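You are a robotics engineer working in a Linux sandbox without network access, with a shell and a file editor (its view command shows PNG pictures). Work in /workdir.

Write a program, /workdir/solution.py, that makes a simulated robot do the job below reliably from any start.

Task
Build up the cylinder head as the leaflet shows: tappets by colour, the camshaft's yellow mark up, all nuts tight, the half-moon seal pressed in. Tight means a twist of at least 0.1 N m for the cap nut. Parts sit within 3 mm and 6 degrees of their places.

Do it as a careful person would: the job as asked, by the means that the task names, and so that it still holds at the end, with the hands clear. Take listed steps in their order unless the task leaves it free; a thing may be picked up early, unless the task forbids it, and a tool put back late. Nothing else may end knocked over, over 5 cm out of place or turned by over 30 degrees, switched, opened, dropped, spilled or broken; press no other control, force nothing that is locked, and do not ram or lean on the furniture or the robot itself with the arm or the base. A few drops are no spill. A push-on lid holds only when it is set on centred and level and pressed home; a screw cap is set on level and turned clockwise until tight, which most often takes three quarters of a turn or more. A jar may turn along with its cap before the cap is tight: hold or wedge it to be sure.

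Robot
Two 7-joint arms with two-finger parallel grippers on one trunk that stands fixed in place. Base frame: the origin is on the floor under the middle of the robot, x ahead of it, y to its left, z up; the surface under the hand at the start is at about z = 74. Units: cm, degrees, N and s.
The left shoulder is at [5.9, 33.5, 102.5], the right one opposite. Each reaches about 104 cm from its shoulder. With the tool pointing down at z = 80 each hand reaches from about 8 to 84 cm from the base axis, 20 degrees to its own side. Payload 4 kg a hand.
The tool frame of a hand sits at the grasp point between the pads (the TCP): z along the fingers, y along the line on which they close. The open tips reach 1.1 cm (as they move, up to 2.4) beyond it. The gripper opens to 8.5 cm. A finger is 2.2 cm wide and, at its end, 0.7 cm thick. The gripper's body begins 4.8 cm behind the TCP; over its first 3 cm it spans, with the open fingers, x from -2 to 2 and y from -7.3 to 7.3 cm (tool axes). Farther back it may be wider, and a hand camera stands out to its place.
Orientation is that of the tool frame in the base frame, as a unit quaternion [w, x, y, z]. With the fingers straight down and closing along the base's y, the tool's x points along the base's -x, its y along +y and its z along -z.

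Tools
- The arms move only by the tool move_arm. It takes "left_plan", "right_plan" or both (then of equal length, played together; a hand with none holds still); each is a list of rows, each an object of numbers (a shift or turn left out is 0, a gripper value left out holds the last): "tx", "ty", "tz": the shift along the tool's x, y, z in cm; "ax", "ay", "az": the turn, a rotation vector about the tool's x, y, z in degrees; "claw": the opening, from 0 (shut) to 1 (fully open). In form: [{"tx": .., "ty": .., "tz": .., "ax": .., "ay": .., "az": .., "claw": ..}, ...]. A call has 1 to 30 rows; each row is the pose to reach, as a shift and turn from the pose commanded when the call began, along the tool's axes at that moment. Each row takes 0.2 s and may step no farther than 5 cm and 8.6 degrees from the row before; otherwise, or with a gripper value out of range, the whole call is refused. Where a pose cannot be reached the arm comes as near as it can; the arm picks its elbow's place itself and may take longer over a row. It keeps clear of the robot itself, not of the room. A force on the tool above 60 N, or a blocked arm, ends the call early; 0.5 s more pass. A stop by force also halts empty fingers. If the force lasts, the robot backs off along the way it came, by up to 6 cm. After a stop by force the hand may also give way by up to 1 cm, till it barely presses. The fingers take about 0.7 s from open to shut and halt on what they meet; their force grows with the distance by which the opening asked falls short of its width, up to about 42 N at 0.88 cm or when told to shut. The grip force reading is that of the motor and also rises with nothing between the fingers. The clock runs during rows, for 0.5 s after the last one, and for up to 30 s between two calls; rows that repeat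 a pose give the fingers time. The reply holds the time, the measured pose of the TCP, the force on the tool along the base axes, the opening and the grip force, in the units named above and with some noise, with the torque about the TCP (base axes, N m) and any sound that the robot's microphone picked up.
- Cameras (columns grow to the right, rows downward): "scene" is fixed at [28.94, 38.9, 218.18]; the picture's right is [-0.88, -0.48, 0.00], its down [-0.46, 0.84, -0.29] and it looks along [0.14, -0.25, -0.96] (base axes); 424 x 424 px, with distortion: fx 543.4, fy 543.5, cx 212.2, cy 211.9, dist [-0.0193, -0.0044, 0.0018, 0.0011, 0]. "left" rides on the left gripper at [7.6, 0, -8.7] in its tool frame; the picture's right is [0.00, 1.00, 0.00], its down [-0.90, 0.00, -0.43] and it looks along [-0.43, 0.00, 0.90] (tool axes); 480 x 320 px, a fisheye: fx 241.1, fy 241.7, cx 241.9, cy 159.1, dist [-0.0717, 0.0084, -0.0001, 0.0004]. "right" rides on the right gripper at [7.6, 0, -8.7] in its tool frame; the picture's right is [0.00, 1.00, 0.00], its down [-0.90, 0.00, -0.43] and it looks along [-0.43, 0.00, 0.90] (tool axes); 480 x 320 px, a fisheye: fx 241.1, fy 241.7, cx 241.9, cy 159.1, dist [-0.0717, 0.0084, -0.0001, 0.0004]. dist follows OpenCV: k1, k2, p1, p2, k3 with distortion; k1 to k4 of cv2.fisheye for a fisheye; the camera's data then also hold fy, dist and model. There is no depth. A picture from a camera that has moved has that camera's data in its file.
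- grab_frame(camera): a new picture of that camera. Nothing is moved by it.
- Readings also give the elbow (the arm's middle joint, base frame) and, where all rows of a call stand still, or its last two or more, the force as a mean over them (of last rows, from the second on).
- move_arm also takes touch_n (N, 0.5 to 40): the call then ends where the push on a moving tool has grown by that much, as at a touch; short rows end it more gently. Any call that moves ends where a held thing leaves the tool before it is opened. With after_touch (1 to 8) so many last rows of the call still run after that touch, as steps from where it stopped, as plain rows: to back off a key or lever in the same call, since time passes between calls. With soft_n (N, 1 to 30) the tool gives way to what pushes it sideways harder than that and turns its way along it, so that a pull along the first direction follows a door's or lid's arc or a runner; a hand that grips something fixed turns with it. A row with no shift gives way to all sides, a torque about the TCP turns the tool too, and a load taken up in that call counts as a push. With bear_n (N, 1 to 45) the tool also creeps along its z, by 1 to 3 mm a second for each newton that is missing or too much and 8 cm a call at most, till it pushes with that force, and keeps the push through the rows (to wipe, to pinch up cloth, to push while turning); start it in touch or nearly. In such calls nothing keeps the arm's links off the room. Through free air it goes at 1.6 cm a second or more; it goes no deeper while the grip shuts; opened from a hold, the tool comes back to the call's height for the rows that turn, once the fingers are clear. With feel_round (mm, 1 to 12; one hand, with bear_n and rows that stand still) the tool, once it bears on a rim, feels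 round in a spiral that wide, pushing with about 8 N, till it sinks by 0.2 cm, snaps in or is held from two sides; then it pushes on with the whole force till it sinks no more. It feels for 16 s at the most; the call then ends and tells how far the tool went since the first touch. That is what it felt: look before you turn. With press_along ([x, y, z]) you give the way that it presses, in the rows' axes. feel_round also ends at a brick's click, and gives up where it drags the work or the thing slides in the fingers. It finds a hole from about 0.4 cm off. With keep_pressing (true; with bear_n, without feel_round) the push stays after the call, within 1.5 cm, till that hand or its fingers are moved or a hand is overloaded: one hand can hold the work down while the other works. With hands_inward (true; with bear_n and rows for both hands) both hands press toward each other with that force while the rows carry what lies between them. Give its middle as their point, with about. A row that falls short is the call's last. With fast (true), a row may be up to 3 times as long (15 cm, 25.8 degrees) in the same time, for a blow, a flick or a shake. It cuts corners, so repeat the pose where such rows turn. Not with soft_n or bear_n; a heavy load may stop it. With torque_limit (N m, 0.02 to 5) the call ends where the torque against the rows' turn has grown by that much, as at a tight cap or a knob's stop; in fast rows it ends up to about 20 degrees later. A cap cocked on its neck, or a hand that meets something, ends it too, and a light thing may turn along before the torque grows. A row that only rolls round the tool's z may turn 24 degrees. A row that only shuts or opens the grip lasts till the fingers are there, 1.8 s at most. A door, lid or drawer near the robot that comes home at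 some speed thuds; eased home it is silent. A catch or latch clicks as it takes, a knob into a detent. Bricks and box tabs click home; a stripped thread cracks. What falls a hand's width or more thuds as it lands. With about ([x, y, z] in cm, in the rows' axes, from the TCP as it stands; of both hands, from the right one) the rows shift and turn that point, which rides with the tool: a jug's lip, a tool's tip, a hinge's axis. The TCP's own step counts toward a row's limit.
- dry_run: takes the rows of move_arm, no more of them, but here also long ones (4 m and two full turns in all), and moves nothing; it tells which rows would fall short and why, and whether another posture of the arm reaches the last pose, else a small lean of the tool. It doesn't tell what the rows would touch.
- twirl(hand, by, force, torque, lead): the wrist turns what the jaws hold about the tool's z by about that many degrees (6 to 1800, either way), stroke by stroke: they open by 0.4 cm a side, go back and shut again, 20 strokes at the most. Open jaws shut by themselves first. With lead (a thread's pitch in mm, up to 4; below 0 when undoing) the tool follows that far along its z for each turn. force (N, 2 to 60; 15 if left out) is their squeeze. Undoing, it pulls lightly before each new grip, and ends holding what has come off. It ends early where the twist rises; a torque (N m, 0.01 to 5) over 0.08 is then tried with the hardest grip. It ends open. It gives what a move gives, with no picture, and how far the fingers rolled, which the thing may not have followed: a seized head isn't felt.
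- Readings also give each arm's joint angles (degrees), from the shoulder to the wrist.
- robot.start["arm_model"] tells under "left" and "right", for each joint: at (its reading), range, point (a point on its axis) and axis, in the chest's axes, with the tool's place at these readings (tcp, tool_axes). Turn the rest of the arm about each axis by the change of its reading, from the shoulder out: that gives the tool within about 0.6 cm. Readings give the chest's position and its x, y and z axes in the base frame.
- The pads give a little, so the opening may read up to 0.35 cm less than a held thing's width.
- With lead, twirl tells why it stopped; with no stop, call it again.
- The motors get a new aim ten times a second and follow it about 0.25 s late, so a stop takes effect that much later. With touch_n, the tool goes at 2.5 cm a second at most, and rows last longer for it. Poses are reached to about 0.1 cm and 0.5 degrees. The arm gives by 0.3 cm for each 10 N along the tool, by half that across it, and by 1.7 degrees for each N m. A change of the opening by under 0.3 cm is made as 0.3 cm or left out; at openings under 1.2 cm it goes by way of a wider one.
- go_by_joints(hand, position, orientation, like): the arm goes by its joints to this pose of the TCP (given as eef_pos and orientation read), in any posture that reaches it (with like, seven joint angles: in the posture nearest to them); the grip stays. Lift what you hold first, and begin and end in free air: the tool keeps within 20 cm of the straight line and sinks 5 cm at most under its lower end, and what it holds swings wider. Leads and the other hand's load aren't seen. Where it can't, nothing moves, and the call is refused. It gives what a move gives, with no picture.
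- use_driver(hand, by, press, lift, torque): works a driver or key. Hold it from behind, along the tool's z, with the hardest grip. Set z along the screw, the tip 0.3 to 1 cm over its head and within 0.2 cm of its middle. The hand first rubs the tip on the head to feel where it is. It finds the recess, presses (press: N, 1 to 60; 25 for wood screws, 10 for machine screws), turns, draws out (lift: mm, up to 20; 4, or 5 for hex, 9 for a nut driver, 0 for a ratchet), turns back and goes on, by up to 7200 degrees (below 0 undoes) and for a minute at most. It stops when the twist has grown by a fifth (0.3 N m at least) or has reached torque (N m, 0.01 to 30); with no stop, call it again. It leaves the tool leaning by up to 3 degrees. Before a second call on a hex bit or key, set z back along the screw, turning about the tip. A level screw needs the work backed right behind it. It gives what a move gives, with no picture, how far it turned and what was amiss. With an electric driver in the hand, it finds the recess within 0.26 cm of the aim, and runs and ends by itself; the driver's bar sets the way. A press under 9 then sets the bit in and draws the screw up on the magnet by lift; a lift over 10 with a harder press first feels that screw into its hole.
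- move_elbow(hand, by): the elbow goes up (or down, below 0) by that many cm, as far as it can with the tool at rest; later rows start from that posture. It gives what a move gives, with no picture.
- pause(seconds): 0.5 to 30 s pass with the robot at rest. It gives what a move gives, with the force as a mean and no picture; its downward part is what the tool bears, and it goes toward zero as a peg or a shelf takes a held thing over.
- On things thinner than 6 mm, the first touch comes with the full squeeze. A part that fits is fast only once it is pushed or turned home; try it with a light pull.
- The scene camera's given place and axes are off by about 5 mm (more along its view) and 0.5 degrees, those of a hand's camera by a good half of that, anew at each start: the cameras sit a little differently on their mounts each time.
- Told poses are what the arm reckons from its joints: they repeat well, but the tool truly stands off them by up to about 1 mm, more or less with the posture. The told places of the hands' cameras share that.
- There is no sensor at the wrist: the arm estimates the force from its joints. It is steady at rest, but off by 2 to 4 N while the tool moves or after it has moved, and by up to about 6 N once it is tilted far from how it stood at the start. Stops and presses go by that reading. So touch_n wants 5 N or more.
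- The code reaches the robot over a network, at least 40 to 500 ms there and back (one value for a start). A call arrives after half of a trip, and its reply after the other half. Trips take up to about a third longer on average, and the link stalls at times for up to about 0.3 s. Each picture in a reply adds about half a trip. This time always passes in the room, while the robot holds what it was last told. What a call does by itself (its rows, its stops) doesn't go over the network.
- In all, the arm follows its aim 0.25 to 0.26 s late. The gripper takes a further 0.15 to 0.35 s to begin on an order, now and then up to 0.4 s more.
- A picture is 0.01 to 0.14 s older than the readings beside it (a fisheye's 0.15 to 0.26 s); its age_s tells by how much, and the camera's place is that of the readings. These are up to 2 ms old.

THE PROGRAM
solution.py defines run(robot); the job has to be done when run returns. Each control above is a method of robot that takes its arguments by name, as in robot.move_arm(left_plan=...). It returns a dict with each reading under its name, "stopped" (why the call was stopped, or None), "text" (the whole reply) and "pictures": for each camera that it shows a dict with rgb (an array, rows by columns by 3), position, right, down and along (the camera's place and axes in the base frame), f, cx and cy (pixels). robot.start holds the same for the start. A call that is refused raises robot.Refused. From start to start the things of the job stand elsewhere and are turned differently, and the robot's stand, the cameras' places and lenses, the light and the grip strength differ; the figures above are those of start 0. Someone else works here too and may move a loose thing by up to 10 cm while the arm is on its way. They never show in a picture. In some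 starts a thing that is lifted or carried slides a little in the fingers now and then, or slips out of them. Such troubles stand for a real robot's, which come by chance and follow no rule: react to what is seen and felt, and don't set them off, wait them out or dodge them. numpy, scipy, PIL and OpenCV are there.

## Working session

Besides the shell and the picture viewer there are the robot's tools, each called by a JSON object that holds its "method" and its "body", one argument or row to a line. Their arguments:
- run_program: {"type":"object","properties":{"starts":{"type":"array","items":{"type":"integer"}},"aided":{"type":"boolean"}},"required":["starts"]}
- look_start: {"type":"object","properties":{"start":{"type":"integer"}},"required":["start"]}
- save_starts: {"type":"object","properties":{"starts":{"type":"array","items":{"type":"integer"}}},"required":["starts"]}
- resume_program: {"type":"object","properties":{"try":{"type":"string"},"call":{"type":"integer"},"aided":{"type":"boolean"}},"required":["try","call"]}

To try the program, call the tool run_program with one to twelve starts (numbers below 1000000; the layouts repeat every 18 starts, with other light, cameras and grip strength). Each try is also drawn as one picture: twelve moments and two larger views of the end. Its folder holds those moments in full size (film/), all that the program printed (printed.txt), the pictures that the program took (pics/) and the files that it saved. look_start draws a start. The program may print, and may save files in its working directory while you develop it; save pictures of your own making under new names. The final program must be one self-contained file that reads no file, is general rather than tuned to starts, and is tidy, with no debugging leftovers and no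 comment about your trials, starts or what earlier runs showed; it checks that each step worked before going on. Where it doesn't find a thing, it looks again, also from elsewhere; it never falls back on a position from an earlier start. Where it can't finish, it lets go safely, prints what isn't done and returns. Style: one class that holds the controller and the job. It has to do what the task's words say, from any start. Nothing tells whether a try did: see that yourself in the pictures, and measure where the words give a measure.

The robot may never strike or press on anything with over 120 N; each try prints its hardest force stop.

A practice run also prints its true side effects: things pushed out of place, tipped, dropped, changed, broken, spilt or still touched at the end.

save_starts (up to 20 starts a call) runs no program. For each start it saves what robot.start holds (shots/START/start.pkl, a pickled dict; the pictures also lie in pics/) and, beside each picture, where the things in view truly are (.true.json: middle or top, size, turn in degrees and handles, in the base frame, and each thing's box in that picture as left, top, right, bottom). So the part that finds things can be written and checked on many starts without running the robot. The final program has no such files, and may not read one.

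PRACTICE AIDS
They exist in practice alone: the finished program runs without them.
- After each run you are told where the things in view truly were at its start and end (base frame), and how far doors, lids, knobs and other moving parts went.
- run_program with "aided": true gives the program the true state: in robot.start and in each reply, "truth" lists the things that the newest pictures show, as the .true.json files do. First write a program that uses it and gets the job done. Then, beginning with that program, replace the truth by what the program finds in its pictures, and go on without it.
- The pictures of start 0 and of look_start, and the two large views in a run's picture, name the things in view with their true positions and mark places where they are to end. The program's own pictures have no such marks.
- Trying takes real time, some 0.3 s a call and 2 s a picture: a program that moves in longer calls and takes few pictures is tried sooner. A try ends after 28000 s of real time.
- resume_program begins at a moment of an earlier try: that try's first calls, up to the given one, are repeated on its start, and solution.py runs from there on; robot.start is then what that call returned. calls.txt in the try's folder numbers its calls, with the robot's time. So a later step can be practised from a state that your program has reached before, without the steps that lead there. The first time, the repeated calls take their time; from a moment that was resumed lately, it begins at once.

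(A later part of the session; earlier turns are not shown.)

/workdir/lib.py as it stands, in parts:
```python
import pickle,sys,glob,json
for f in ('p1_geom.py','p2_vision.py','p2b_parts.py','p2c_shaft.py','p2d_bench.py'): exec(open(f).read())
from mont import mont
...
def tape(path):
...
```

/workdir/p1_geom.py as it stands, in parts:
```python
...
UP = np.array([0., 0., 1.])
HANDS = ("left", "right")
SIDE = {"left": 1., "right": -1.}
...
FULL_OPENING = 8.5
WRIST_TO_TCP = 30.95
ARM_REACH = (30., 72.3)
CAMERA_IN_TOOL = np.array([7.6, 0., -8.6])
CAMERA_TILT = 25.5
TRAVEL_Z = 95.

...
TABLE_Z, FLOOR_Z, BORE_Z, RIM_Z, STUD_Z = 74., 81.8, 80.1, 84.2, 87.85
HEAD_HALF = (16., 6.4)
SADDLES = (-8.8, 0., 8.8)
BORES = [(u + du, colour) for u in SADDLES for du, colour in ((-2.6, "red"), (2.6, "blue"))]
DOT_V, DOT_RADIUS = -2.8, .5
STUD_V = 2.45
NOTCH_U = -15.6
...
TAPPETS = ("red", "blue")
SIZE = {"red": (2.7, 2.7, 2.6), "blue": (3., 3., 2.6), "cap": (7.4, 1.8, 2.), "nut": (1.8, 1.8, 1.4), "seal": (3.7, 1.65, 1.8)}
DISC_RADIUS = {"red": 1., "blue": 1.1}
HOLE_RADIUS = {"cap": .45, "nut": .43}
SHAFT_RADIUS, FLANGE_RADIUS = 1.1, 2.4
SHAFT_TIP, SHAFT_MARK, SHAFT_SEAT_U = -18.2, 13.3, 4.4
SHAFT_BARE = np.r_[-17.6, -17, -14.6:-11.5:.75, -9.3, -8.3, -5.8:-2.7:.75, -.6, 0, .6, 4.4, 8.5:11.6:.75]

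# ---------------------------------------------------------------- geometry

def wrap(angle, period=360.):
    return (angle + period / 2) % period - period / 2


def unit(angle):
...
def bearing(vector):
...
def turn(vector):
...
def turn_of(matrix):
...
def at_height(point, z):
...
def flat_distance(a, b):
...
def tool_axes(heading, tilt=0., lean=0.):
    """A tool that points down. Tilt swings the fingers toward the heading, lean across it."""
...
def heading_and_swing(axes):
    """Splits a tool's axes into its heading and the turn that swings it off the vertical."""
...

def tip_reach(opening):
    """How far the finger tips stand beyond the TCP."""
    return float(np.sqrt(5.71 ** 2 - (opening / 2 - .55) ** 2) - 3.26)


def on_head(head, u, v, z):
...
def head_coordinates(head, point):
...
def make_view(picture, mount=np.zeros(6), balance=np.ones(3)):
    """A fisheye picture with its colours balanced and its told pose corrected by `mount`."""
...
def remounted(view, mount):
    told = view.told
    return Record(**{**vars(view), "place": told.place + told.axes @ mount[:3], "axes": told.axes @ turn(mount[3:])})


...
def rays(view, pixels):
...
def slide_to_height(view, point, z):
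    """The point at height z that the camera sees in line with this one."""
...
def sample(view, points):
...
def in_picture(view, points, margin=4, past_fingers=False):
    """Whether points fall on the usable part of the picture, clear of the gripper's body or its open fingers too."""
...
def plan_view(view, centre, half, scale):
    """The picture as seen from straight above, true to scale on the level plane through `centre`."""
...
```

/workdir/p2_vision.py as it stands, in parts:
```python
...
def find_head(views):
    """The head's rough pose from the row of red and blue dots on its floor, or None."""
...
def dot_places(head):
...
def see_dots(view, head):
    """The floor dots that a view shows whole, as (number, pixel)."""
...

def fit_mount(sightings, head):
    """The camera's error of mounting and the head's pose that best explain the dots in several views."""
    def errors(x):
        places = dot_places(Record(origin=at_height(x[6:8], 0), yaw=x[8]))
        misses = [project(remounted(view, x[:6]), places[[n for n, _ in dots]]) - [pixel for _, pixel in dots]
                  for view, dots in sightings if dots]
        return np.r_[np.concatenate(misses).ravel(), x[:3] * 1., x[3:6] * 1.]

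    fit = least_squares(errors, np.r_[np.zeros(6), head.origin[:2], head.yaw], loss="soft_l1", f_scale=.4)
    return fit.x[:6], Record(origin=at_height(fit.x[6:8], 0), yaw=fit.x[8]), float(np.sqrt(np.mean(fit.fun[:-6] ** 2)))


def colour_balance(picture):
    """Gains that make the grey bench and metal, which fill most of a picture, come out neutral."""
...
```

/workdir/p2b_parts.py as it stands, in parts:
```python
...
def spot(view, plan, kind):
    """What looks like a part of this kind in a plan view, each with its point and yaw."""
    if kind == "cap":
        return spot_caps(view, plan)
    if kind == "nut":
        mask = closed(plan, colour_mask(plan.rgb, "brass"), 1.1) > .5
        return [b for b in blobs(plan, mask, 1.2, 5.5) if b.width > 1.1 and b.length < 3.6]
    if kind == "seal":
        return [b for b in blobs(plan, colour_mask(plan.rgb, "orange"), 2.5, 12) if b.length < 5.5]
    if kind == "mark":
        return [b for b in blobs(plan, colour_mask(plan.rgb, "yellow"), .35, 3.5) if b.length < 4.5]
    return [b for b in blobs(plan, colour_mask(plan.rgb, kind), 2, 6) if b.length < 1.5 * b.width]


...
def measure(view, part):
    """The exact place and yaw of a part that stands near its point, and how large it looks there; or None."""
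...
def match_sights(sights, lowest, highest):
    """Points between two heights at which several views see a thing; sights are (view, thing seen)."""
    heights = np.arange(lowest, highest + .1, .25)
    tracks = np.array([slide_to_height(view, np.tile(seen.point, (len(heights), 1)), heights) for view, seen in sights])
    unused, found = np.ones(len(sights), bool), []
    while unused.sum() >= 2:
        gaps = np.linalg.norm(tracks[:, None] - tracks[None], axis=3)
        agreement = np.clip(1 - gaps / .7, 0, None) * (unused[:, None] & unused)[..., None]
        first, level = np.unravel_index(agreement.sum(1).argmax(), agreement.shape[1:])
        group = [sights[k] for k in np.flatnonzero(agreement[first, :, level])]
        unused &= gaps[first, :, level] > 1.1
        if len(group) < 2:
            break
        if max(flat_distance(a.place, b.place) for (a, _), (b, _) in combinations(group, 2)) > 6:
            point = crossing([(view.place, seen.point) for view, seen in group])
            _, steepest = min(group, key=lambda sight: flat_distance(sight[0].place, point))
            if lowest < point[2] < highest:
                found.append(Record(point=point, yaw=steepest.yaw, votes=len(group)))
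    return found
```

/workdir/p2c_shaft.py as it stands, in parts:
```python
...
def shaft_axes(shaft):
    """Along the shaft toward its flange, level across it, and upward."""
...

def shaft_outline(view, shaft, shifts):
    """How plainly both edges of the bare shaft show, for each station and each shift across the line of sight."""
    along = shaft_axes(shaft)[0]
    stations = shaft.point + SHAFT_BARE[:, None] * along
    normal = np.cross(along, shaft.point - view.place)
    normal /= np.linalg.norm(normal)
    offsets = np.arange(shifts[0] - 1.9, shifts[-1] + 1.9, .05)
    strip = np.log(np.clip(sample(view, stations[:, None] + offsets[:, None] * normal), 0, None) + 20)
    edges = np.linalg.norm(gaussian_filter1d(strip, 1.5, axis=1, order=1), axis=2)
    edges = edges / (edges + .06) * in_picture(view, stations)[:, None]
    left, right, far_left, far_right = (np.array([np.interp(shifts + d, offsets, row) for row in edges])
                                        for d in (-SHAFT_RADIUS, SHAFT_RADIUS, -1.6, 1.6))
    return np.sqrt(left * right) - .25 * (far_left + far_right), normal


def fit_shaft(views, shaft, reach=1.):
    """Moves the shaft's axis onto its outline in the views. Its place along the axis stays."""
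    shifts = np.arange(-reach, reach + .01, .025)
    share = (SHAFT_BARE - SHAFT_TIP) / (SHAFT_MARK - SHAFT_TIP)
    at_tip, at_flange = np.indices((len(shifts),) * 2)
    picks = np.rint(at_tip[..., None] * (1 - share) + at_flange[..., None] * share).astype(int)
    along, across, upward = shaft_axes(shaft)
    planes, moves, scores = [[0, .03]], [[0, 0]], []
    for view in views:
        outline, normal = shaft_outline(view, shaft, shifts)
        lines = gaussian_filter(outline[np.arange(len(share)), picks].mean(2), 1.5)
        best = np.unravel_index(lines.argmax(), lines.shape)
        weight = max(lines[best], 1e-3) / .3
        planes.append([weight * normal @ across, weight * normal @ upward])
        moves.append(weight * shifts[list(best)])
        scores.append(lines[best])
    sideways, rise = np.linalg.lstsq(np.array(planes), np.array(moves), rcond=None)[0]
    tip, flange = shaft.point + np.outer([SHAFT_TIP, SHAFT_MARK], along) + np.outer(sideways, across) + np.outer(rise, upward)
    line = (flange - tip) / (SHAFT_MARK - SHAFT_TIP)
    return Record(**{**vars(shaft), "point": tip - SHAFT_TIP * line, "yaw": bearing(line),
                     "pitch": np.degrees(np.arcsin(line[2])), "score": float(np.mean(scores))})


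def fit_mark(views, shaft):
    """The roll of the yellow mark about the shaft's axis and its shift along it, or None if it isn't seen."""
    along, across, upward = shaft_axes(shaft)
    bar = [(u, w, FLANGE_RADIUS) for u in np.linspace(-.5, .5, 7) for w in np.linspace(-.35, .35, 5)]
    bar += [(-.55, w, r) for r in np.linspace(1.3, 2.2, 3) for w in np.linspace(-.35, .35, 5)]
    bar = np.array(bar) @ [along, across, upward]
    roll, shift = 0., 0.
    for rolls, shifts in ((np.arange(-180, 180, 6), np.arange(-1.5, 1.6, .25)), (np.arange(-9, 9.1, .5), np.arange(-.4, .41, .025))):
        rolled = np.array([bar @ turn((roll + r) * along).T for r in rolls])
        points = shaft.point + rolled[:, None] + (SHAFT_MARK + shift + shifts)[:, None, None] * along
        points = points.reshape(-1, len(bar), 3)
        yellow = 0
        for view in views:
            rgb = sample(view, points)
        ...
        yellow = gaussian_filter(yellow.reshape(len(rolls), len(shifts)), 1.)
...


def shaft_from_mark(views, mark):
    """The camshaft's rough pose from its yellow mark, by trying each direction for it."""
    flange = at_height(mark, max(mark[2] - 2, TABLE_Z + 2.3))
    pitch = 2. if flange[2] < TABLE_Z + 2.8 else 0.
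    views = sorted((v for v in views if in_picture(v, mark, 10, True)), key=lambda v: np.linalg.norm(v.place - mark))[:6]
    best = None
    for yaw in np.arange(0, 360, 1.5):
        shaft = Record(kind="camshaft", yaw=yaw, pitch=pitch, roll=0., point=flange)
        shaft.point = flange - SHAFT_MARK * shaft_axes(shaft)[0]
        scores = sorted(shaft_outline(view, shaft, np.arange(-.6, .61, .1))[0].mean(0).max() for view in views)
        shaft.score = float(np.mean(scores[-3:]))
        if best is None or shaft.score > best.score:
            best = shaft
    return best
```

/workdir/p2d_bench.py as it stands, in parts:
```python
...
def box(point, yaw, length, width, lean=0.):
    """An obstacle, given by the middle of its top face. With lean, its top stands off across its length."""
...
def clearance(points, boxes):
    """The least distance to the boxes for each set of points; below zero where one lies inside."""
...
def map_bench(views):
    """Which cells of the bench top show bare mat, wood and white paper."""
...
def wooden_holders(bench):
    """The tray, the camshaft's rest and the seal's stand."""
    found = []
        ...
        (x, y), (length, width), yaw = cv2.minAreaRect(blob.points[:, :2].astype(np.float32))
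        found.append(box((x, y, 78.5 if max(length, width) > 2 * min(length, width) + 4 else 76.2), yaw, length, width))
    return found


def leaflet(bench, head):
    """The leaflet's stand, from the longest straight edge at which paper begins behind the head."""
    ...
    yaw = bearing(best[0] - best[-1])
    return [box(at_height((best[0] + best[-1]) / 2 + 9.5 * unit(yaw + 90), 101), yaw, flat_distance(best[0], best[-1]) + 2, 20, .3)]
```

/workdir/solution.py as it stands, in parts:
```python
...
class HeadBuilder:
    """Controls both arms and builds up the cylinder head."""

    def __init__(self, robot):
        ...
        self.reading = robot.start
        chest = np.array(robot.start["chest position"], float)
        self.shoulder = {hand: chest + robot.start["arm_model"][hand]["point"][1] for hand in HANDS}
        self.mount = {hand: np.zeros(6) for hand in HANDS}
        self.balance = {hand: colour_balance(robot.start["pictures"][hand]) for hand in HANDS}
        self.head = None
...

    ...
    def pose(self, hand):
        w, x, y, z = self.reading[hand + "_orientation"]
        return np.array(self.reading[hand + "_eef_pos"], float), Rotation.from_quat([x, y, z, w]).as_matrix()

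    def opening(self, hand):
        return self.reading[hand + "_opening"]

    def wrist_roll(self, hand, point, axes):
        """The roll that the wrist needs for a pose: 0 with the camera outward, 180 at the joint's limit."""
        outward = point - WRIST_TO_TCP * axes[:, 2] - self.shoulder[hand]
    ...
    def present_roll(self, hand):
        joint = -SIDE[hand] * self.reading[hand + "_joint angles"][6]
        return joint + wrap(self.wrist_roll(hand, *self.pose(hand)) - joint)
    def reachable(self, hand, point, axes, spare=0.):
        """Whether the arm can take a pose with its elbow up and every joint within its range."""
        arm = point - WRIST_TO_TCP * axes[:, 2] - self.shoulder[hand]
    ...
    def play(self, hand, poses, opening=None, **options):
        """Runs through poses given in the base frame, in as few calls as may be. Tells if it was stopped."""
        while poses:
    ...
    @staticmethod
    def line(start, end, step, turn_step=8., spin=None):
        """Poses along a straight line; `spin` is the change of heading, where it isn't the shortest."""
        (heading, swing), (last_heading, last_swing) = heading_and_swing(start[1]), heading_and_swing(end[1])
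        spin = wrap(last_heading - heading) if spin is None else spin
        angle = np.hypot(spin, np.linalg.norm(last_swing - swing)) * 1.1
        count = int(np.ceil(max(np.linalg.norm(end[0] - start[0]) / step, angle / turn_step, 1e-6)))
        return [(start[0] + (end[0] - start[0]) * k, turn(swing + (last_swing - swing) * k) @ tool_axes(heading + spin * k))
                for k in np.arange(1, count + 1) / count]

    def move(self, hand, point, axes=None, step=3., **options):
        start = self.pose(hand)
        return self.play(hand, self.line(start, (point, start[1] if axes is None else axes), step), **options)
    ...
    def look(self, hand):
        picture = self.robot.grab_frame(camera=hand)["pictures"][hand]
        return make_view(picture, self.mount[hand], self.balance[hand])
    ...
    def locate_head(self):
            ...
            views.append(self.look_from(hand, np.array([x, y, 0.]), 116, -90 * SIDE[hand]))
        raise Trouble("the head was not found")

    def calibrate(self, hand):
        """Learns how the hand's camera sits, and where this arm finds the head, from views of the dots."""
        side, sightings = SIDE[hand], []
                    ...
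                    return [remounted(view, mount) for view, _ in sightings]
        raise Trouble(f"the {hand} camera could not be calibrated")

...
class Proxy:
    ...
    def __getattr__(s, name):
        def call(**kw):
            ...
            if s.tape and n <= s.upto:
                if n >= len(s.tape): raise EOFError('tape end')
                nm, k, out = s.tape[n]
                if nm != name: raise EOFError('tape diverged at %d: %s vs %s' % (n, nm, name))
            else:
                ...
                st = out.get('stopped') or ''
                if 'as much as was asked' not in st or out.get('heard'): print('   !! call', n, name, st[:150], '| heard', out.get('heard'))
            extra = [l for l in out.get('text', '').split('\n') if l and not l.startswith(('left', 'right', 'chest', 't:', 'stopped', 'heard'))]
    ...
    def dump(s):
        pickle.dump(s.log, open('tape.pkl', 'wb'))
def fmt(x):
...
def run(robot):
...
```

View /workdir/v/m2.png

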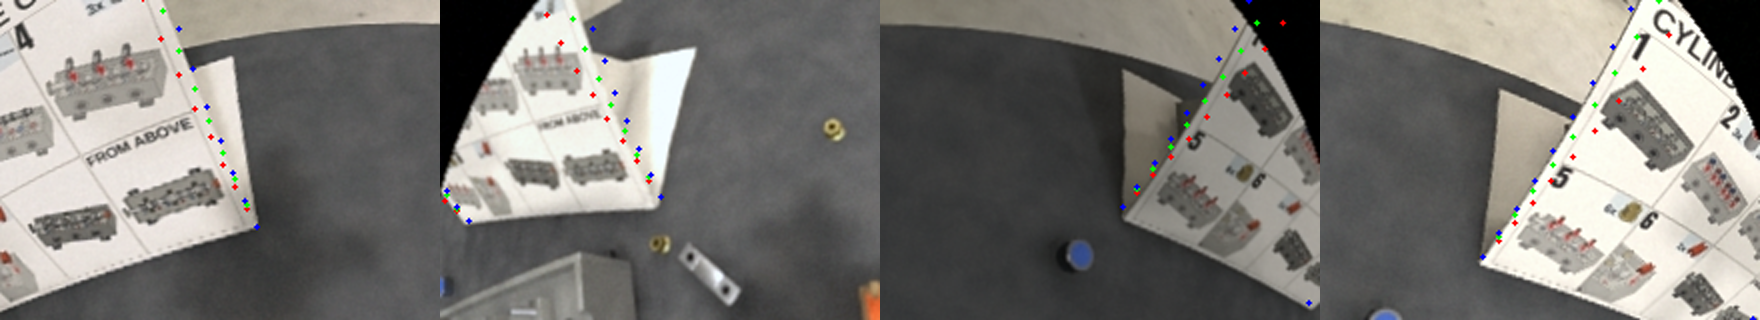

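```bash
cd /workdir && python3 - <<'EOF'
s=open('p2d_bench.py').read()
s=s.replace("+ 2, 20, .3)]","+ 2, 20, .45)]")
s=s.replace("else 76.2), yaw, length, width))","else 76.2), yaw, length - .4, width - .4))")
s+='''

def part_box(part):
    if part.kind == "camshaft":
        return box(part.point - 2.2 * unit(part.yaw) + FLANGE_RADIUS * UP, part.yaw, 32, 4.4)
    return box(part.point, part.yaw, *SIZE[part.kind][:2])


def head_boxes(head):
    """The head's floor, walls, clamps, saddles and studs."""
    length, width = HEAD_HALF
    blocks = [(0, 0, FLOOR_Z, 2 * length, 2 * width)]
    for side in (-1, 1):
        blocks += [(0, side * (width - .4), RIM_Z, 2 * length, .8), (side * (length - .4), 0, RIM_Z, .8, 2 * width),
                   (side * 10.5, 0, 77.5, 4, 18.4)]
        blocks += [(u, side * STUD_V, STUD_Z, .75, .75) for u in SADDLES]
    blocks += [(u, 0, RIM_Z, 1.8, 7.4) for u in SADDLES]
    return [box(on_head(head, u, v, z), head.yaw + 90, along, across) for u, v, z, along, across in blocks]


# ---------------------------------------------------------------- grips

# For each kind: headings from the part's yaw, width, and how far the tips go below the part's point.
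# The first grip of a kind, with the tool upright, is the one with which it is fitted.
GRIPS = {"red": [(range(0, 360, 15), 2.7, .7)], "blue": [(range(0, 360, 15), 3., .7)], "camshaft": [((0, 180), 2.2, .9)],
         "cap": [((90, 270), 7.4, 1.5), ((0, 180), 1.8, 1.3)], "nut": [(range(0, 360, 60), 1.5, .95)], "seal": [((0, 180), 1.6, .7)]}
JAW_MARGIN = 1.


def part_axes(part):
    if part.kind == "camshaft":
        along, across, upward = shaft_axes(part)
        return turn(part.roll * along) @ np.array([along, across, upward]).T
    return turn(part.yaw * UP)


def grips(kind):
    """The ways to hold a part, each with the tool's axes and TCP in the part's frame."""
    slants = [(0, 0.)] if kind == "camshaft" else product((0, 10, -10, 20, -20, 30, -30), (0., .5, -.5))
    for (tilt, shift), (number, (headings, width, depth)) in product(slants, enumerate(GRIPS[kind])):
        fitting = number == 0 and tilt == 0 and shift == 0
        depth = depth if fitting else max(depth, .95)
        spare = .15 if kind in ("nut", "cap") else .4
        beyond = min(depth / 2, (depth / 2 + spare - 1.1 * np.sin(np.radians(abs(tilt)))) / np.cos(np.radians(tilt)))
        for heading in headings:
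            axes = tool_axes(heading, tilt)
            point = axes @ [shift, 0, beyond - tip_reach(width)] - depth / 2 * UP
            yield Record(axes=axes, point=point, width=width, fitting=fitting, tilt=tilt, shift=shift, key=(number, heading, tilt))


def grip_pose(part, grip, back=0.):
    """The tool's pose for a grip, drawn back along the fingers."""
    frame = part_axes(part)
    axes = frame @ grip.axes
    return part.point + frame @ grip.point - back * axes[:, 2], axes


def gripper_points(opening):
    """Points on the underside of the fingers, their links, the gripper's body and its camera, in the tool's frame."""
    tip, half = tip_reach(opening), opening / 2
    patches = [(-1.1, 1.1, half, half + .7 + .19 * up, tip - up) for up in (0, 1.2, 2.4, 3.6)]
    patches += [(-2, 2, half, half + 3.2, tip - up) for up in (4, 6)]
    patches += [(-2, 2, 0, max(6.6, half + 3.1), -7.3), (-6, -2, 0, 2.5, -8), (6.4, 9.3, 0, 1.5, -8.3),
                (-3.8, 3.8, 0, 3.8, -10), (-6, 9.3, 0, 5, -13), (-6, 7, 0, 5.5, -18), (-5.5, 5.5, 0, 5.5, -25)]
    return np.array([(x, side * y, z) for x0, x1, y0, y1, z in patches for x in np.linspace(x0, x1, 3)
                     for y in np.linspace(y0, y1, 2 + int(y1 - y0) // 2) for side in (-1, 1)])


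def carried(points, poses):
    """Points of the tool's frame at each of the poses."""
    return np.array([point + points @ axes.T for point, axes in poses])
'''
open('p2d_bench.py','w').write(s)

s=open('p2c_shaft.py').read()
a=s.index('def fit_shaft'); b=s.index('def fit_mark')
s=s[:a]+'''def fit_shaft(views, shaft, reach):
    """The shaft moved sideways onto its outline in views from above, with a score for how plain that is."""
    shifts = np.arange(-reach, reach + .01, .025)
    share = (SHAFT_BARE - SHAFT_TIP) / (SHAFT_MARK - SHAFT_TIP)
    at_tip, at_flange = np.indices((len(shifts),) * 2)
    picks = np.rint(at_tip[..., None] * (1 - share) + at_flange[..., None] * share).astype(int)
    outline = np.mean([shaft_outline(view, shaft, shifts) for view in views], axis=0)
    lines = gaussian_filter(outline[np.arange(len(share)), picks].mean(2), 1.5)
    best = np.unravel_index(lines.argmax(), lines.shape)
    slope, shift = np.polyfit([SHAFT_TIP, SHAFT_MARK], shifts[list(best)], 1)
    return changed(shaft, point=shaft.point + shift * unit(shaft.yaw + 90), yaw=shaft.yaw + np.degrees(slope), score=lines[best])


'''+s[b:]
a=s.index('def shaft_outline'); b=s.index('def fit_shaft')
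s=s[:a]+'''def shaft_outline(view, shaft, shifts):
    """How plainly both edges of the bare shaft show, for each station along it and each shift sideways."""
    along, across, _ = shaft_axes(shaft)
    stations = shaft.point + SHAFT_BARE[:, None] * along
    normal = np.cross(along, shaft.point - view.place)
    normal /= np.linalg.norm(normal)
    offsets = np.arange(shifts[0] - 1.9, shifts[-1] + 1.9, .05)
    strip = np.log(np.clip(sample(view, stations[:, None] + offsets[:, None] * normal), 0, None) + 20)
    edges = np.linalg.norm(gaussian_filter1d(strip, 1.5, axis=1, order=1), axis=2)
    edges = edges / (edges + .06) * in_picture(view, stations)[:, None]
    left, right, far_left, far_right = (np.array([np.interp(shifts * (normal @ across) + d, offsets, row) for row in edges])
                                        for d in (-SHAFT_RADIUS, SHAFT_RADIUS, -1.6, 1.6))
    return np.sqrt(left * right) - .25 * (far_left + far_right)


'''+s[b:]
a=s.index('def shaft_from_mark')
s=s[:a]+'''def shaft_from_mark(views, mark):
    """The camshaft's rough pose from its yellow mark, by trying each direction for it."""
    flange_z, pitch = (REST_Z, 0.) if mark[2] > REST_Z + 1.4 else (TABLE_Z + 2.3, 1.5)
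    views = sorted((v for v in views if in_picture(v, mark, 10, True)), key=lambda v: np.linalg.norm(v.place - mark))[:6]
    best = None
    for yaw in np.arange(0, 360, 1.5):
        shaft = Record(kind="camshaft", yaw=yaw, pitch=pitch, roll=0.)
        shaft.point = at_height(mark, flange_z) - SHAFT_MARK * shaft_axes(shaft)[0]
        scores = sorted(shaft_outline(view, shaft, np.arange(-.6, .61, .1)).mean(0).max() for view in views)
        shaft.score = float(np.mean(scores[-3:]))
        if best is None or shaft.score > best.score:
            best = shaft
    return best
'''
open('p2c_shaft.py','w').write(s)
s=open('p1_geom.py').read()
s=s.replace('''def wrap(angle''','''def changed(record, **fields):
    return Record(**{**vars(record), **fields})


def wrap(angle''')
s=s.replace('''    return Record(**{**vars(view), "place": told.place + told.axes @ mount[:3], "axes": told.axes @ turn(mount[3:])})''','''    return changed(view, place=told.place + told.axes @ mount[:3], axes=told.axes @ turn(mount[3:]))''')
s=s.replace("SHAFT_RADIUS, FLANGE_RADIUS = 1.1, 2.4","SHAFT_RADIUS, FLANGE_RADIUS, REST_Z = 1.1, 2.4, 77.4")
s=s.replace("DISC_RADIUS =",'HOLDER_LIFT = {"red": .8, "blue": .8, "seal": 1.}\nDISC_RADIUS =')
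open('p1_geom.py','w').write(s)
EOF
cat > p3_robot.py <<'EOF'


class Mishap(Exception):
    """A try at a step went wrong; it may be made again."""


class Trouble(Exception):
    """A step cannot be done."""


class HeadBuilder:
    """Controls both arms and builds up the cylinder head."""

    def __init__(self, robot):
        self.robot = robot
        self.reading = robot.start
        chest = np.array(robot.start["chest position"], float)
        self.shoulder = {hand: chest + robot.start["arm_model"][hand]["point"][1] for hand in HANDS}
        self.mount = {hand: np.zeros(6) for hand in HANDS}
        self.balance = {hand: colour_balance(robot.start["pictures"][hand]) for hand in HANDS}
        self.parked = set()
        self.head, self.head_for = None, {}
        self.bench, self.holders, self.leaflet = None, [], []
        self.loose, self.held = [], None
        self.steps = leaflet_steps()

    # ------------------------------------------------------------ arms

    def pose(self, hand):
        w, x, y, z = self.reading[hand + "_orientation"]
        return np.array(self.reading[hand + "_eef_pos"], float), Rotation.from_quat([x, y, z, w]).as_matrix()

    def opening(self, hand):
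        return self.reading[hand + "_opening"]

    def outward(self, hand, point):
        return bearing(point - self.shoulder[hand])

    def wrist(self, point, axes):
        return point - WRIST_TO_TCP * axes[:, 2]

    def wrist_roll(self, hand, point, axes):
        """The roll that the wrist needs for a pose: 0 with the camera outward, 180 at the joint's limit."""
        return wrap(heading_and_swing(axes)[0] - self.outward(hand, self.wrist(point, axes)))

    def present_roll(self, hand):
        joint = -SIDE[hand] * self.reading[hand + "_joint angles"][6]
        return joint + wrap(self.wrist_roll(hand, *self.pose(hand)) - joint)

    def reachable(self, hand, point, axes, spare=0.):
        """Whether the arm can take a pose with its elbow up and every joint within its range."""
        arm = self.wrist(point, axes) - self.shoulder[hand]
        length = np.linalg.norm(arm)
        if not ARM_REACH[0] + spare < length < ARM_REACH[1] - spare:
            return False
        bend = np.degrees(np.arccos((FOREARM ** 2 + length ** 2 - UPPER_ARM ** 2) / (2 * FOREARM * length)))
        slope = np.radians(np.degrees(np.arcsin(arm[2] / length)) - bend)
        forearm = np.cos(slope) * unit(bearing(arm)) + np.sin(slope) * UP
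        wrist_bend = np.degrees(np.arccos(forearm @ axes[:, 2]))
        return wrist_bend < 110 and abs(self.wrist_roll(hand, point, axes)) < 165

    def within_reach(self, hand, point, axes):
        """The point, drawn toward the shoulder if the arm is too short for it."""
        arm = self.wrist(point, axes) - self.shoulder[hand]
        excess = np.hypot(arm[0], arm[1]) - np.sqrt(ARM_REACH[1] ** 2 - arm[2] ** 2)
        return point - max(excess, 0) * unit(bearing(arm))

    def play(self, hand, poses, opening=None, **options):
        """Runs through poses given in the base frame, in as few calls as may be. Tells if it was stopped."""
        while poses:
            start, axes = self.pose(hand)
            rows = []
            for point, target in poses[:30]:
                swing = turn_of(axes.T @ target)
                if rows and np.linalg.norm(swing) > 160:
                    break
                row = dict(zip(("tx", "ty", "tz", "ax", "ay", "az"), np.r_[axes.T @ (point - start), swing].tolist()))
                if opening is not None:
                    row["claw"] = min(opening / FULL_OPENING, 1.)
                rows.append(row)
            self.reading = self.robot.move_arm(**{hand + "_plan": rows}, **options)
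            if self.reading["stopped"]:
                return True
            poses = poses[len(rows):]
            if poses:
                poses = line(self.pose(hand), poses[0], 4.5)[:-1] + poses
        return False

    def move(self, hand, point, axes=None, step=3., opening=None):
        start = self.pose(hand)
        if self.play(hand, line(start, (point, start[1] if axes is None else axes), step), opening):
            raise Mishap(f"a move of the {hand} arm was stopped: {self.reading['stopped']}")

    def feel(self, hand, point, axes=None, step=.25, force=7.):
        """Moves till the tool touches something. Tells if it did."""
        start = self.pose(hand)
        return self.play(hand, line(start, (point, start[1] if axes is None else axes), step), touch_n=force)

    def draw_back(self, hand, distance):
        point, axes = self.pose(hand)
        self.move(hand, point - distance * axes[:, 2], step=2.)

    def set_jaws(self, hand, opening):
        self.play(hand, [self.pose(hand)], opening)

    def route(self, hand, point, axes, step, turn_step):
        """Up, across clear of the leaflet with the wrist turning the way that its joint allows, and down."""
        start, end = self.pose(hand), (point, axes)
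        above_start, above_end = ((self.within_reach(hand, at_height(p, max(TRAVEL_Z, p[2])), a), a) for p, a in (start, end))
        swept = wrap(self.outward(hand, point) - self.outward(hand, start[0]))
        wanted = self.wrist_roll(hand, *end) - self.present_roll(hand) + swept
        spin = wanted + wrap(heading_and_swing(axes)[0] - heading_and_swing(start[1])[0] - wanted)
        for bow in (0, 5, 10, 15, 20):
            across = line(above_start, above_end, step / (1 + bow / 10), turn_step, spin)
            bows = bow * np.sin(np.linspace(0, np.pi, len(across) + 1))[1:]
            across = [(self.within_reach(hand, p - b * unit(0), a), a) for (p, a), b in zip(across, bows)]
            gaps = clearance(carried(gripper_points(FULL_OPENING), [above_start] + across), self.leaflet)
            if len(across) < 4 or gaps.min() >= min(3, gaps[0] - .5, gaps[-1] - .5):
                break
        up = line(start, above_start, 4.) + [above_start] if above_start[0][2] > start[0][2] + .3 else []
        down = [above_end] + line(above_end, end, 4.) if above_end[0][2] > point[2] + .3 else []
        return up + across + down

    def go(self, hand, point, axes, opening=None):
        brisk = self.held is None
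        poses = self.route(hand, point, axes, *((8., 16.) if brisk else (3.5, 7.)))
        if self.play(hand, poses, opening, fast=brisk):
            raise Mishap(f"the {hand} arm was stopped on its way: {self.reading['stopped']}")

    def travel(self, hand, point, axes, opening=None):
        """Takes a hand to a pose over the bench, with the other one out of its way."""
        self.park(HANDS[hand == "left"])
        if self.held is None and self.twisted(hand):
            self.park(hand)
        self.parked.discard(hand)
        self.go(hand, point, axes, opening)
        if abs(self.reading[hand + "_joint angles"][2]) > 45:
            self.reading = self.robot.move_elbow(hand=hand, by=20)
        if np.linalg.norm(self.pose(hand)[0] - point) > 1.5:
            raise Mishap(f"the {hand} arm fell short")

    def twisted(self, hand):
        """Whether the arm has drifted far from its plain posture with the elbow up."""
        joints = self.reading[hand + "_joint angles"]
        return abs(joints[0] + SIDE[hand] * self.outward(hand, self.wrist(*self.pose(hand)))) > 85 or abs(joints[4]) > 120

    def park(self, hand):
        if hand in self.parked and not self.twisted(hand):
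            return
        point, axes = np.array([38., 62 * SIDE[hand], 103.]), tool_axes(-20 * SIDE[hand])
        self.go(hand, point, axes)
        if self.twisted(hand):
            x, y, z, w = Rotation.from_matrix(axes).as_quat()
            self.reading = self.robot.go_by_joints(hand=hand, position=point.tolist(), orientation=[w, x, y, z],
                                                   like=[-42, 17, 0, 91, 0, 72, 62])
        self.parked.add(hand)

    # ------------------------------------------------------------ looking

    def look(self, hand):
        self.reading = self.robot.pause(seconds=.6)
        picture = self.robot.grab_frame(camera=hand)["pictures"][hand]
        return make_view(picture, self.mount[hand], self.balance[hand])

    def viewpoint(self, hand, target, distance, heading, tilt):
        """A pose that aims the camera at a target, as near to this tilt and distance as the arm takes with ease."""
        best, least = None, np.inf
        for slant, further, pull in product(range(-10, 56, 5), (0, 5, 10), (0, 5, 10, 20, -5, -10, -20)):
            cost = abs(slant - tilt) + 2 * further + 4 * abs(pull)
            axes = tool_axes(heading, slant)
            sight = axes @ turn([0, -CAMERA_TILT, 0]) @ UP
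            point = target - (distance + further) * sight - axes @ CAMERA_IN_TOOL - pull * unit(self.outward(hand, target))
            arm = self.wrist(point, axes) - self.shoulder[hand]
            if cost < least and point[2] > TRAVEL_Z - 2 and np.hypot(arm[0], arm[1]) > 27 + .4 * arm[2] and self.reachable(hand, point, axes, 1.):
                if clearance(carried(gripper_points(FULL_OPENING), [(point, axes)]), self.leaflet)[0] > 3:
                    best, least = (point, axes), cost
        return best

    def look_at(self, hand, target, distance, heading=None, tilt=CAMERA_TILT):
        """A view of a target, in a list that is empty if the arm can't get one."""
        pose = self.viewpoint(hand, target, distance, self.outward(hand, target) if heading is None else heading, tilt)
        if pose is None:
            return []
        self.travel(hand, *pose, FULL_OPENING)
        return [self.look(hand)]

    def locate_head(self):
        views = [make_view(self.robot.start["pictures"][hand], balance=self.balance[hand]) for hand in HANDS]
        for hand, x, y in (("right", 55, -5), ("left", 55, 10), ("right", 45, -15), ("left", 65, 0), ("left", 45, 15), (None, 0, 0)):
            self.head = find_head(views)
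            if self.head:
                return
            views += self.look_at(hand, np.array([x, y, TABLE_Z]), 44) if hand else []
        raise Trouble("the head was not found")

    def overview(self, hand):
        """Views from high up of the hand's half of the bench."""
        side, views = SIDE[hand], []
        for u, v in ((6, -15), (4, 11), (23, 10), (42, 17), (45, -6), (25, -12)):
            target = on_head(self.head, u * side, v, TABLE_Z)
            views += self.look_at(hand, target, 42, self.outward(hand, target) + 15 * side)
        return views

    def calibrate(self, hand, views):
        """Learns how the hand's camera sits, and where this arm finds the head, from views of the dots."""
        side = SIDE[hand]
        stations = ((2, 25, 130, 0), (1, 25, 60, 0), (0, 27, 0, 25), (2, 25, -50, 0), (3, 25, -125, 0),
                    (0, 30, 90, 15), (0, 30, -90, 15), (5, 32, 20, 10), (-4, 28, 30, 20))
        sightings = [(view, see_dots(view, self.head)) for view in views]
        for count, (u, distance, roll, tilt) in enumerate(stations, 1):
            target = on_head(self.head, u * side, DOT_V, FLOOR_Z)
            for view in self.look_at(hand, target, distance, self.outward(hand, target) + roll * side, tilt):
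                sightings.append((view, see_dots(view, self.head)))
            if count >= 5 and sum(len(dots) >= 2 for _, dots in sightings[len(views):]) >= 5:
                mount, head, error = fit_mount(sightings, self.head)
                if error < .6:
                    self.mount[hand], self.head_for[hand], self.head = mount, head, head
                    return [remounted(view, mount) for view, _ in sightings]
        raise Trouble(f"the {hand} camera could not be calibrated")

    def survey(self):
        """Finds the head, what stands around it and the loose parts."""
        self.locate_head()
        views = [view for hand in ("right", "left") for view in self.calibrate(hand, self.overview(hand))]
        self.bench = map_bench(views)
        self.holders, self.leaflet = wooden_holders(self.bench), leaflet(self.bench, self.head)
        self.list_parts(views)

    def list_parts(self, views):
        """Lists the parts that are not yet fitted."""
        plans = [plan_view(view, at_height(view.place, TABLE_Z + 2.2), 38, 7) for view in views]
        missing = {seat.kind for step in self.steps for seat in step if not seat.done}
        self.loose = []
        for kind in sorted(missing, key=lambda kind: kind != "camshaft"):
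            sights = [(view, seen) for view, plan in zip(views, plans) for seen in spot(view, plan, kind)]
            found = [thing for thing in match_sights(sights, TABLE_Z - 1, TABLE_Z + 6.5) if self.lies_free(thing.point)]
            if kind == "camshaft":
                shafts = [shaft_from_mark(views, thing.point) for thing in sorted(found, key=lambda thing: -thing.point[2])[:3]]
                self.loose += [changed(shaft, failed=set()) for shaft in sorted(shafts, key=lambda shaft: shaft.score)[-1:]]
            else:
                self.loose += [part for part in (self.standing(kind, thing) for thing in found) if part]

    def lies_free(self, point):
        """Whether a thing seen here is neither a picture on the leaflet nor a gleam on the camshaft."""
        return clearance(point[None], self.leaflet + [part_box(part) for part in self.loose if part.kind == "camshaft"]) > 0

    def standing(self, kind, thing):
        """A part that stands where a thing was seen, on the bench or in its holder; None if it is too high for that."""
        top = TABLE_Z + SIZE[kind][2]
        if clearance(at_height(thing.point, TABLE_Z)[None], self.holders) < -1.3:
            top += HOLDER_LIFT.get(kind, 0)
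        if thing.point[2] < top + 1:
            return Record(kind=kind, point=at_height(thing.point, top), yaw=thing.yaw, failed=set())

    def find_again(self, view, part):
        """Brings a part's place up to date from a view from above. It may have been moved."""
        plan = plan_view(view, part.point, 14, 10)
        others = [other for other in self.loose if other is not part and other.kind == part.kind]
        for seen in sorted(spot(view, plan, part.kind), key=lambda seen: flat_distance(seen.point, part.point)):
            guess = self.standing(part.kind, seen) if flat_distance(seen.point, part.point) > 1.5 else changed(part, yaw=seen.yaw)
            if guess is None or not self.lies_free(guess.point) or any(flat_distance(seen.point, o.point) < 1.3 for o in others):
                continue
            guess.point = slide_to_height(view, seen.point - (.6 * UP if part.kind == "nut" else 0), guess.point[2] - (.6 if part.kind == "nut" else 0))
            guess.point[2] += .6 if part.kind == "nut" else 0
            exact = measure(view, guess)
            if exact:
                part.point, part.yaw = exact.point, exact.yaw
                return
        self.loose.remove(part)
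        raise Mishap(f"the {part.kind} is no longer where it was seen")

    def examine_shaft(self, hand, shaft):
        """Measures the loose camshaft's pose and the roll of its mark."""
        heading = self.head.yaw + wrap(shaft.yaw + 90 - self.head.yaw, 180)
        along = shaft_axes(shaft)[0]
        views = self.look_at(hand, shaft.point + 11 * along, 26, heading) + self.look_at(hand, shaft.point - 2 * along, 27, heading)
        fit, mark = shaft, None
        for reach in (1.5, .5) if views else ():
            fit = fit_shaft(views, fit, reach)
            mark = fit_mark(views, fit)
            if mark:
                fit.point = fit.point + mark.shift * shaft_axes(fit)[0]
        if mark is None or fit.score < .25:
            self.loose.remove(shaft)
            raise Mishap("the camshaft is no longer where it was seen")
        shaft.point, shaft.yaw, shaft.roll = fit.point, fit.yaw, mark.roll

    # ------------------------------------------------------------ planning

    def obstacles(self, part):
        """All that the gripper must keep off when it takes this part."""
        holders = [b for b in self.holders if clearance(at_height(part.point, TABLE_Z)[None], [b]) > -1.3]
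        return head_boxes(self.head) + self.leaflet + holders + [part_box(other) for other in self.loose if other is not part]

    def rate_grips(self, hand, part, ways, obstacles):
        """The grips that a hand can reach and see into, each with its room to spare and a score."""
        ways = [grip for grip in ways if all(self.reachable(hand, *grip_pose(part, grip, back), .5) for back in (0, HOVER))]
        near = [b for b in obstacles if clearance(part.point[None], [b]) < 28]
        tall = [b for b in near if b.point[2] > part.point[2] + 2]
        rated = []
        for width in {grip.width for grip in ways}:
            alike = [grip for grip in ways if grip.width == width]
            body = gripper_points(min(width + JAW_MARGIN, FULL_OPENING))
            swept = np.concatenate([body - back * UP for back in (0, HOVER / 2, HOVER)])
            rooms = clearance(carried(swept, [grip_pose(part, grip) for grip in alike]), near)
            cameras = carried(CAMERA_IN_TOOL[None], [grip_pose(part, grip, 2) for grip in alike])[:, 0]
            sights = clearance(np.linspace(part.point, cameras, 12).swapaxes(0, 1)[:, 2:], tall)
            for grip, room, sight in zip(alike, rooms, sights):
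                point, axes = grip_pose(part, grip)
                roll = abs(self.wrist_roll(hand, point, axes))
                score = min(room, 1.2) - abs(grip.tilt) / 100 - abs(grip.shift) / 2 - roll / 600 - (roll > 145) * .3
                if room > 0 and sight > .7:
                    rated.append(Record(hand=hand, part=part, grip=grip, room=room, score=score))
        return rated

    def fitting_hands(self, seat):
        return [hand for hand in HANDS if self.reachable(hand, on_head(self.head, seat.u, seat.v, 93.), tool_axes(0), .8)]

    def choose_grasp(self, seat, parts, hands=HANDS):
        """The best grasp that leads straight to the seat, or else the best with which to bring a part nearer."""
        fitters, options = self.fitting_hands(seat), []
        for direct in (True, False):
            for part, hand in product(parts, hands):
                if direct and hand not in fitters:
                    continue
                ways = [grip for grip in grips(part.kind) if (grip.fitting or not direct) and (hand, grip.key) not in part.failed]
                options += self.rate_grips(hand, part, ways, self.obstacles(part))
            options = [option for option in options if option.room > .3 or not direct]
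            if options:
                own_side = lambda option: .1 * SIDE[option.hand] * np.sign(option.part.point[1])
                return changed(max(options, key=lambda option: option.score + own_side(option)), direct=direct)
        raise Trouble(f"no {seat.kind} can be gripped")

    def choose_spot(self, hold, takers, avoid=()):
        """A pose in which to set the held part down on bare mat, from which one of the takers can fit it."""
        bench = self.bench
        bare = cv2.distanceTransform(bench.mat.astype(np.uint8), cv2.DIST_L2, 5) / bench.scale
        spots = bench.points[::4, ::4][bare[::4, ::4] > 3]
        spots = spots[head_coordinates(self.head, spots)[1] > -20]
        obstacles = self.obstacles(changed(hold.part, point=np.zeros(3)))
        room = clearance(spots[:, None], obstacles + [box(point, 0, 2, 2) for point in avoid])
        worth = np.minimum(room, 4 + SIZE[hold.part.kind][0] / 2) - np.linalg.norm(spots - self.pose(hold.hand)[0], axis=1) / 40
        fitting = [grip for grip in grips(hold.part.kind) if grip.fitting]
        for spot_ in spots[np.argsort(-worth)]:
            near = [hand for hand in takers if self.reachable(hand, at_height(spot_, 88), tool_axes(self.outward(hand, spot_)), 1.5)]
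            for roll in (0, 45, -45, 90, -90, 135, -135) if near else ():
                yaw = self.outward(hold.hand, spot_) + roll - heading_and_swing(hold.grip.axes)[0]
                part = changed(hold.part, point=spot_ + SIZE[hold.part.kind][2] * UP, yaw=yaw)
                if any(option.room > 1 for option in self.rate_grips(hold.hand, part, [hold.grip], obstacles)) and \
                        any(option.room > 1 for hand in near for option in self.rate_grips(hand, part, fitting, obstacles)):
                    return part
        raise Trouble("there is no free spot on the bench")
EOF
cat > p4_work.py <<'EOF'

    # ------------------------------------------------------------ picking up and setting down

    def approach(self, seat):
        """Brings a hand over a part for this seat, looks at the part and settles on a grasp."""
        parts = [part for part in self.loose if part.kind == seat.kind]
        grasp = self.choose_grasp(seat, parts)
        hand, part = grasp.hand, grasp.part
        if part.kind == "camshaft":
            self.examine_shaft(hand, part)
            grasp = self.choose_grasp(seat, [part], [hand])
            self.travel(hand, *grip_pose(part, grasp.grip, HOVER), FULL_OPENING)
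            return grasp
        self.travel(hand, *grip_pose(part, grasp.grip, HOVER), FULL_OPENING)
        self.find_again(self.look(hand), part)
        grasp = self.choose_grasp(seat, [part])
        point, axes = grip_pose(part, grasp.grip, HOVER)
        if grasp.hand != hand or np.linalg.norm(point - self.pose(hand)[0]) > 1 or np.linalg.norm(turn_of(axes.T @ self.pose(hand)[1])) > 8:
            self.travel(grasp.hand, point, axes, FULL_OPENING)
        return grasp

    def refine(self, view, part):
        """Takes the part's exact place from a view from just above it."""
        if part.kind == "camshaft":
            seen = fit_shaft([view], part, .6)
            seen = changed(seen, yaw=part.yaw) if seen.score > .15 else None
        else:
            seen = measure(view, part)
        if seen is None or flat_distance(seen.point, part.point) > .8:
            raise Mishap(f"the {part.kind} is not under the fingers")
        part.point = seen.point
        if part.kind not in TAPPETS:
            part.yaw += wrap(seen.yaw - part.yaw, 60 if part.kind == "nut" else 180)

    def pick(self, grasp):
        hand, part, grip = grasp.hand, grasp.part, grasp.grip
        gap = min(grip.width + JAW_MARGIN, FULL_OPENING)
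        self.move(hand, *grip_pose(part, grip, 4.5 if part.kind == "camshaft" else 2.8), step=2., opening=gap)
        self.refine(self.look(hand), part)
        self.move(hand, *grip_pose(part, grip, 3.5 if part.kind == "camshaft" else 1.8))
        point, axes = grip_pose(part, grip)
        if self.feel(hand, point, axes, .4, 8.) and np.linalg.norm(self.pose(hand)[0] - point) > .25:
            part.failed.add((hand, grip.key))
            raise Mishap(f"the fingers met something on their way to the {part.kind}")
        self.set_jaws(hand, grip.width - .5 if part.kind == "seal" else 0.)
        if not -.4 < self.opening(hand) - grip.width < .15:
            raise Mishap(f"the {part.kind} was not gripped squarely")
        view = self.look(hand)
        point, axes = self.pose(hand)
        if part.kind == "camshaft":
            seen = changed(part, point=part.point - ((part.point - point) @ axes[:, 1]) * axes[:, 1], size=1.)
            seen.yaw = part.yaw + wrap(heading_and_swing(axes)[0] - part.yaw, 180)
        else:
            seen = measure(view, part)
        if seen is None:
            raise Mishap(f"the {part.kind} is not seen between the fingers")
        self.loose.remove(part)
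        self.held = Record(hand=hand, part=part, grip=grip, offset=axes.T @ (seen.point - point), size=seen.size,
                           twist=seen.yaw - heading_and_swing(axes)[0], opening=self.opening(hand))
        self.move(hand, *grip_pose(part, grip, HOVER), step=1.5)

    def held_part(self):
        """The held part as it should stand now."""
        point, axes = self.pose(self.held.hand)
        return changed(self.held.part, point=point + axes @ self.held.offset, yaw=heading_and_swing(axes)[0] + self.held.twist)

    def check_hold(self, view):
        """Makes sure that the part is still in the hand, and follows it if it has slid."""
        hold = self.held
        if self.opening(hold.hand) < hold.opening - .3:
            self.held = None
            raise Mishap(f"the {hold.part.kind} has slipped out of the fingers")
        if hold.part.kind != "camshaft":
            seen = measure(view, self.held_part())
            if seen is None:
                raise Mishap(f"the {hold.part.kind} has shifted in the fingers")
            point, axes = self.pose(hold.hand)
            note("hold", axes.T @ (seen.point - point) - hold.offset, seen.size / hold.size, wrap(seen.yaw - self.held_part().yaw, 60))

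    def let_go(self, margin=.7):
        hold, self.held = self.held, None
        self.set_jaws(hold.hand, min(hold.grip.width + margin, FULL_OPENING))

    def set_down(self, takers):
        """Stands the held part on a free spot of the bench."""
        hold = self.held
        part = self.choose_spot(hold, takers)
        self.travel(hold.hand, *grip_pose(part, hold.grip, HOVER))
        self.check_hold(self.look(hold.hand))
        self.move(hold.hand, *grip_pose(part, hold.grip, 3.), step=2.)
        point, axes = grip_pose(part, hold.grip)
        self.feel(hold.hand, point + UP, axes, .5)
        self.feel(hold.hand, point - .4 * UP, axes, .15, 6.)
        stands = self.held_part()
        self.loose.append(changed(part, point=at_height(stands.point, part.point[2]), yaw=stands.yaw, failed=set()))
        self.let_go(JAW_MARGIN)
        self.draw_back(hold.hand, HOVER)

    def fetch(self, seat):
        """Ends with a part for this seat in a hand that can fit it."""
        for _ in range(3):
            if not any(part.kind == seat.kind for part in self.loose):
                self.list_parts(self.overview("right") + self.overview("left"))
            if not any(part.kind == seat.kind for part in self.loose):
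                break
            grasp = self.approach(seat)
            self.pick(grasp)
            if grasp.direct:
                return
            self.set_down(self.fitting_hands(seat))
        raise Mishap(f"no {seat.kind} could be fetched")

    # ------------------------------------------------------------ fitting

    def seat_place(self, hand, seat, view=None):
        """Where this arm finds a seat, corrected by the nearest dots in a view."""
        head = self.head_for[hand]
        place = on_head(head, seat.u, seat.v, seat.z)
        dots, total, weights = dot_places(head), np.zeros(3), .05
        for number, pixel in see_dots(view, head) if view else ():
            miss = slide_to_height(view, view.place + rays(view, pixel), FLOOR_Z) - dots[number]
            if np.linalg.norm(miss) < .4:
                weight = 1 / (1 + (flat_distance(dots[number], place) / 6) ** 2)
                total, weights = total + weight * miss, weights + weight
        note("dots", total / weights, weights)
        return place + total / weights

    def fitting_axes(self, seat):
        """The tool's axes that bring the held part into line with its seat."""
        hold, yaw = self.held, self.head_for[self.held.hand].yaw
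        outward = self.outward(hold.hand, on_head(self.head, seat.u, seat.v, 0))
        if seat.kind == "nut":
            return tool_axes(outward)
        heading = yaw + 90 if seat.kind in TAPPETS else yaw + (90 if seat.kind == "camshaft" else 0) - hold.twist
        return tool_axes(outward + wrap(heading - outward, 360 if seat.kind == "camshaft" else 180))

    def insert(self, seat):
        """Lowers the held part into or onto its seat till it touches there."""
        hold = self.held
        hand, axes = hold.hand, self.fitting_axes(seat)
        over_studs = STUD_Z + 1.2 + (2.1 if seat.kind == "camshaft" else SIZE[seat.kind][2])

        def tool_at(place, z):
            return at_height(place, z) - axes @ hold.offset

        self.travel(hand, tool_at(self.seat_place(hand, seat), over_studs), axes)
        view = self.look(hand)
        self.check_hold(view)
        place = self.seat_place(hand, seat, view)
        self.move(hand, tool_at(place, over_studs - .4), axes)
        for _ in range(3):
            if not self.feel(hand, tool_at(place, seat.entry + .4), axes, .5):
                view = self.look(hand)
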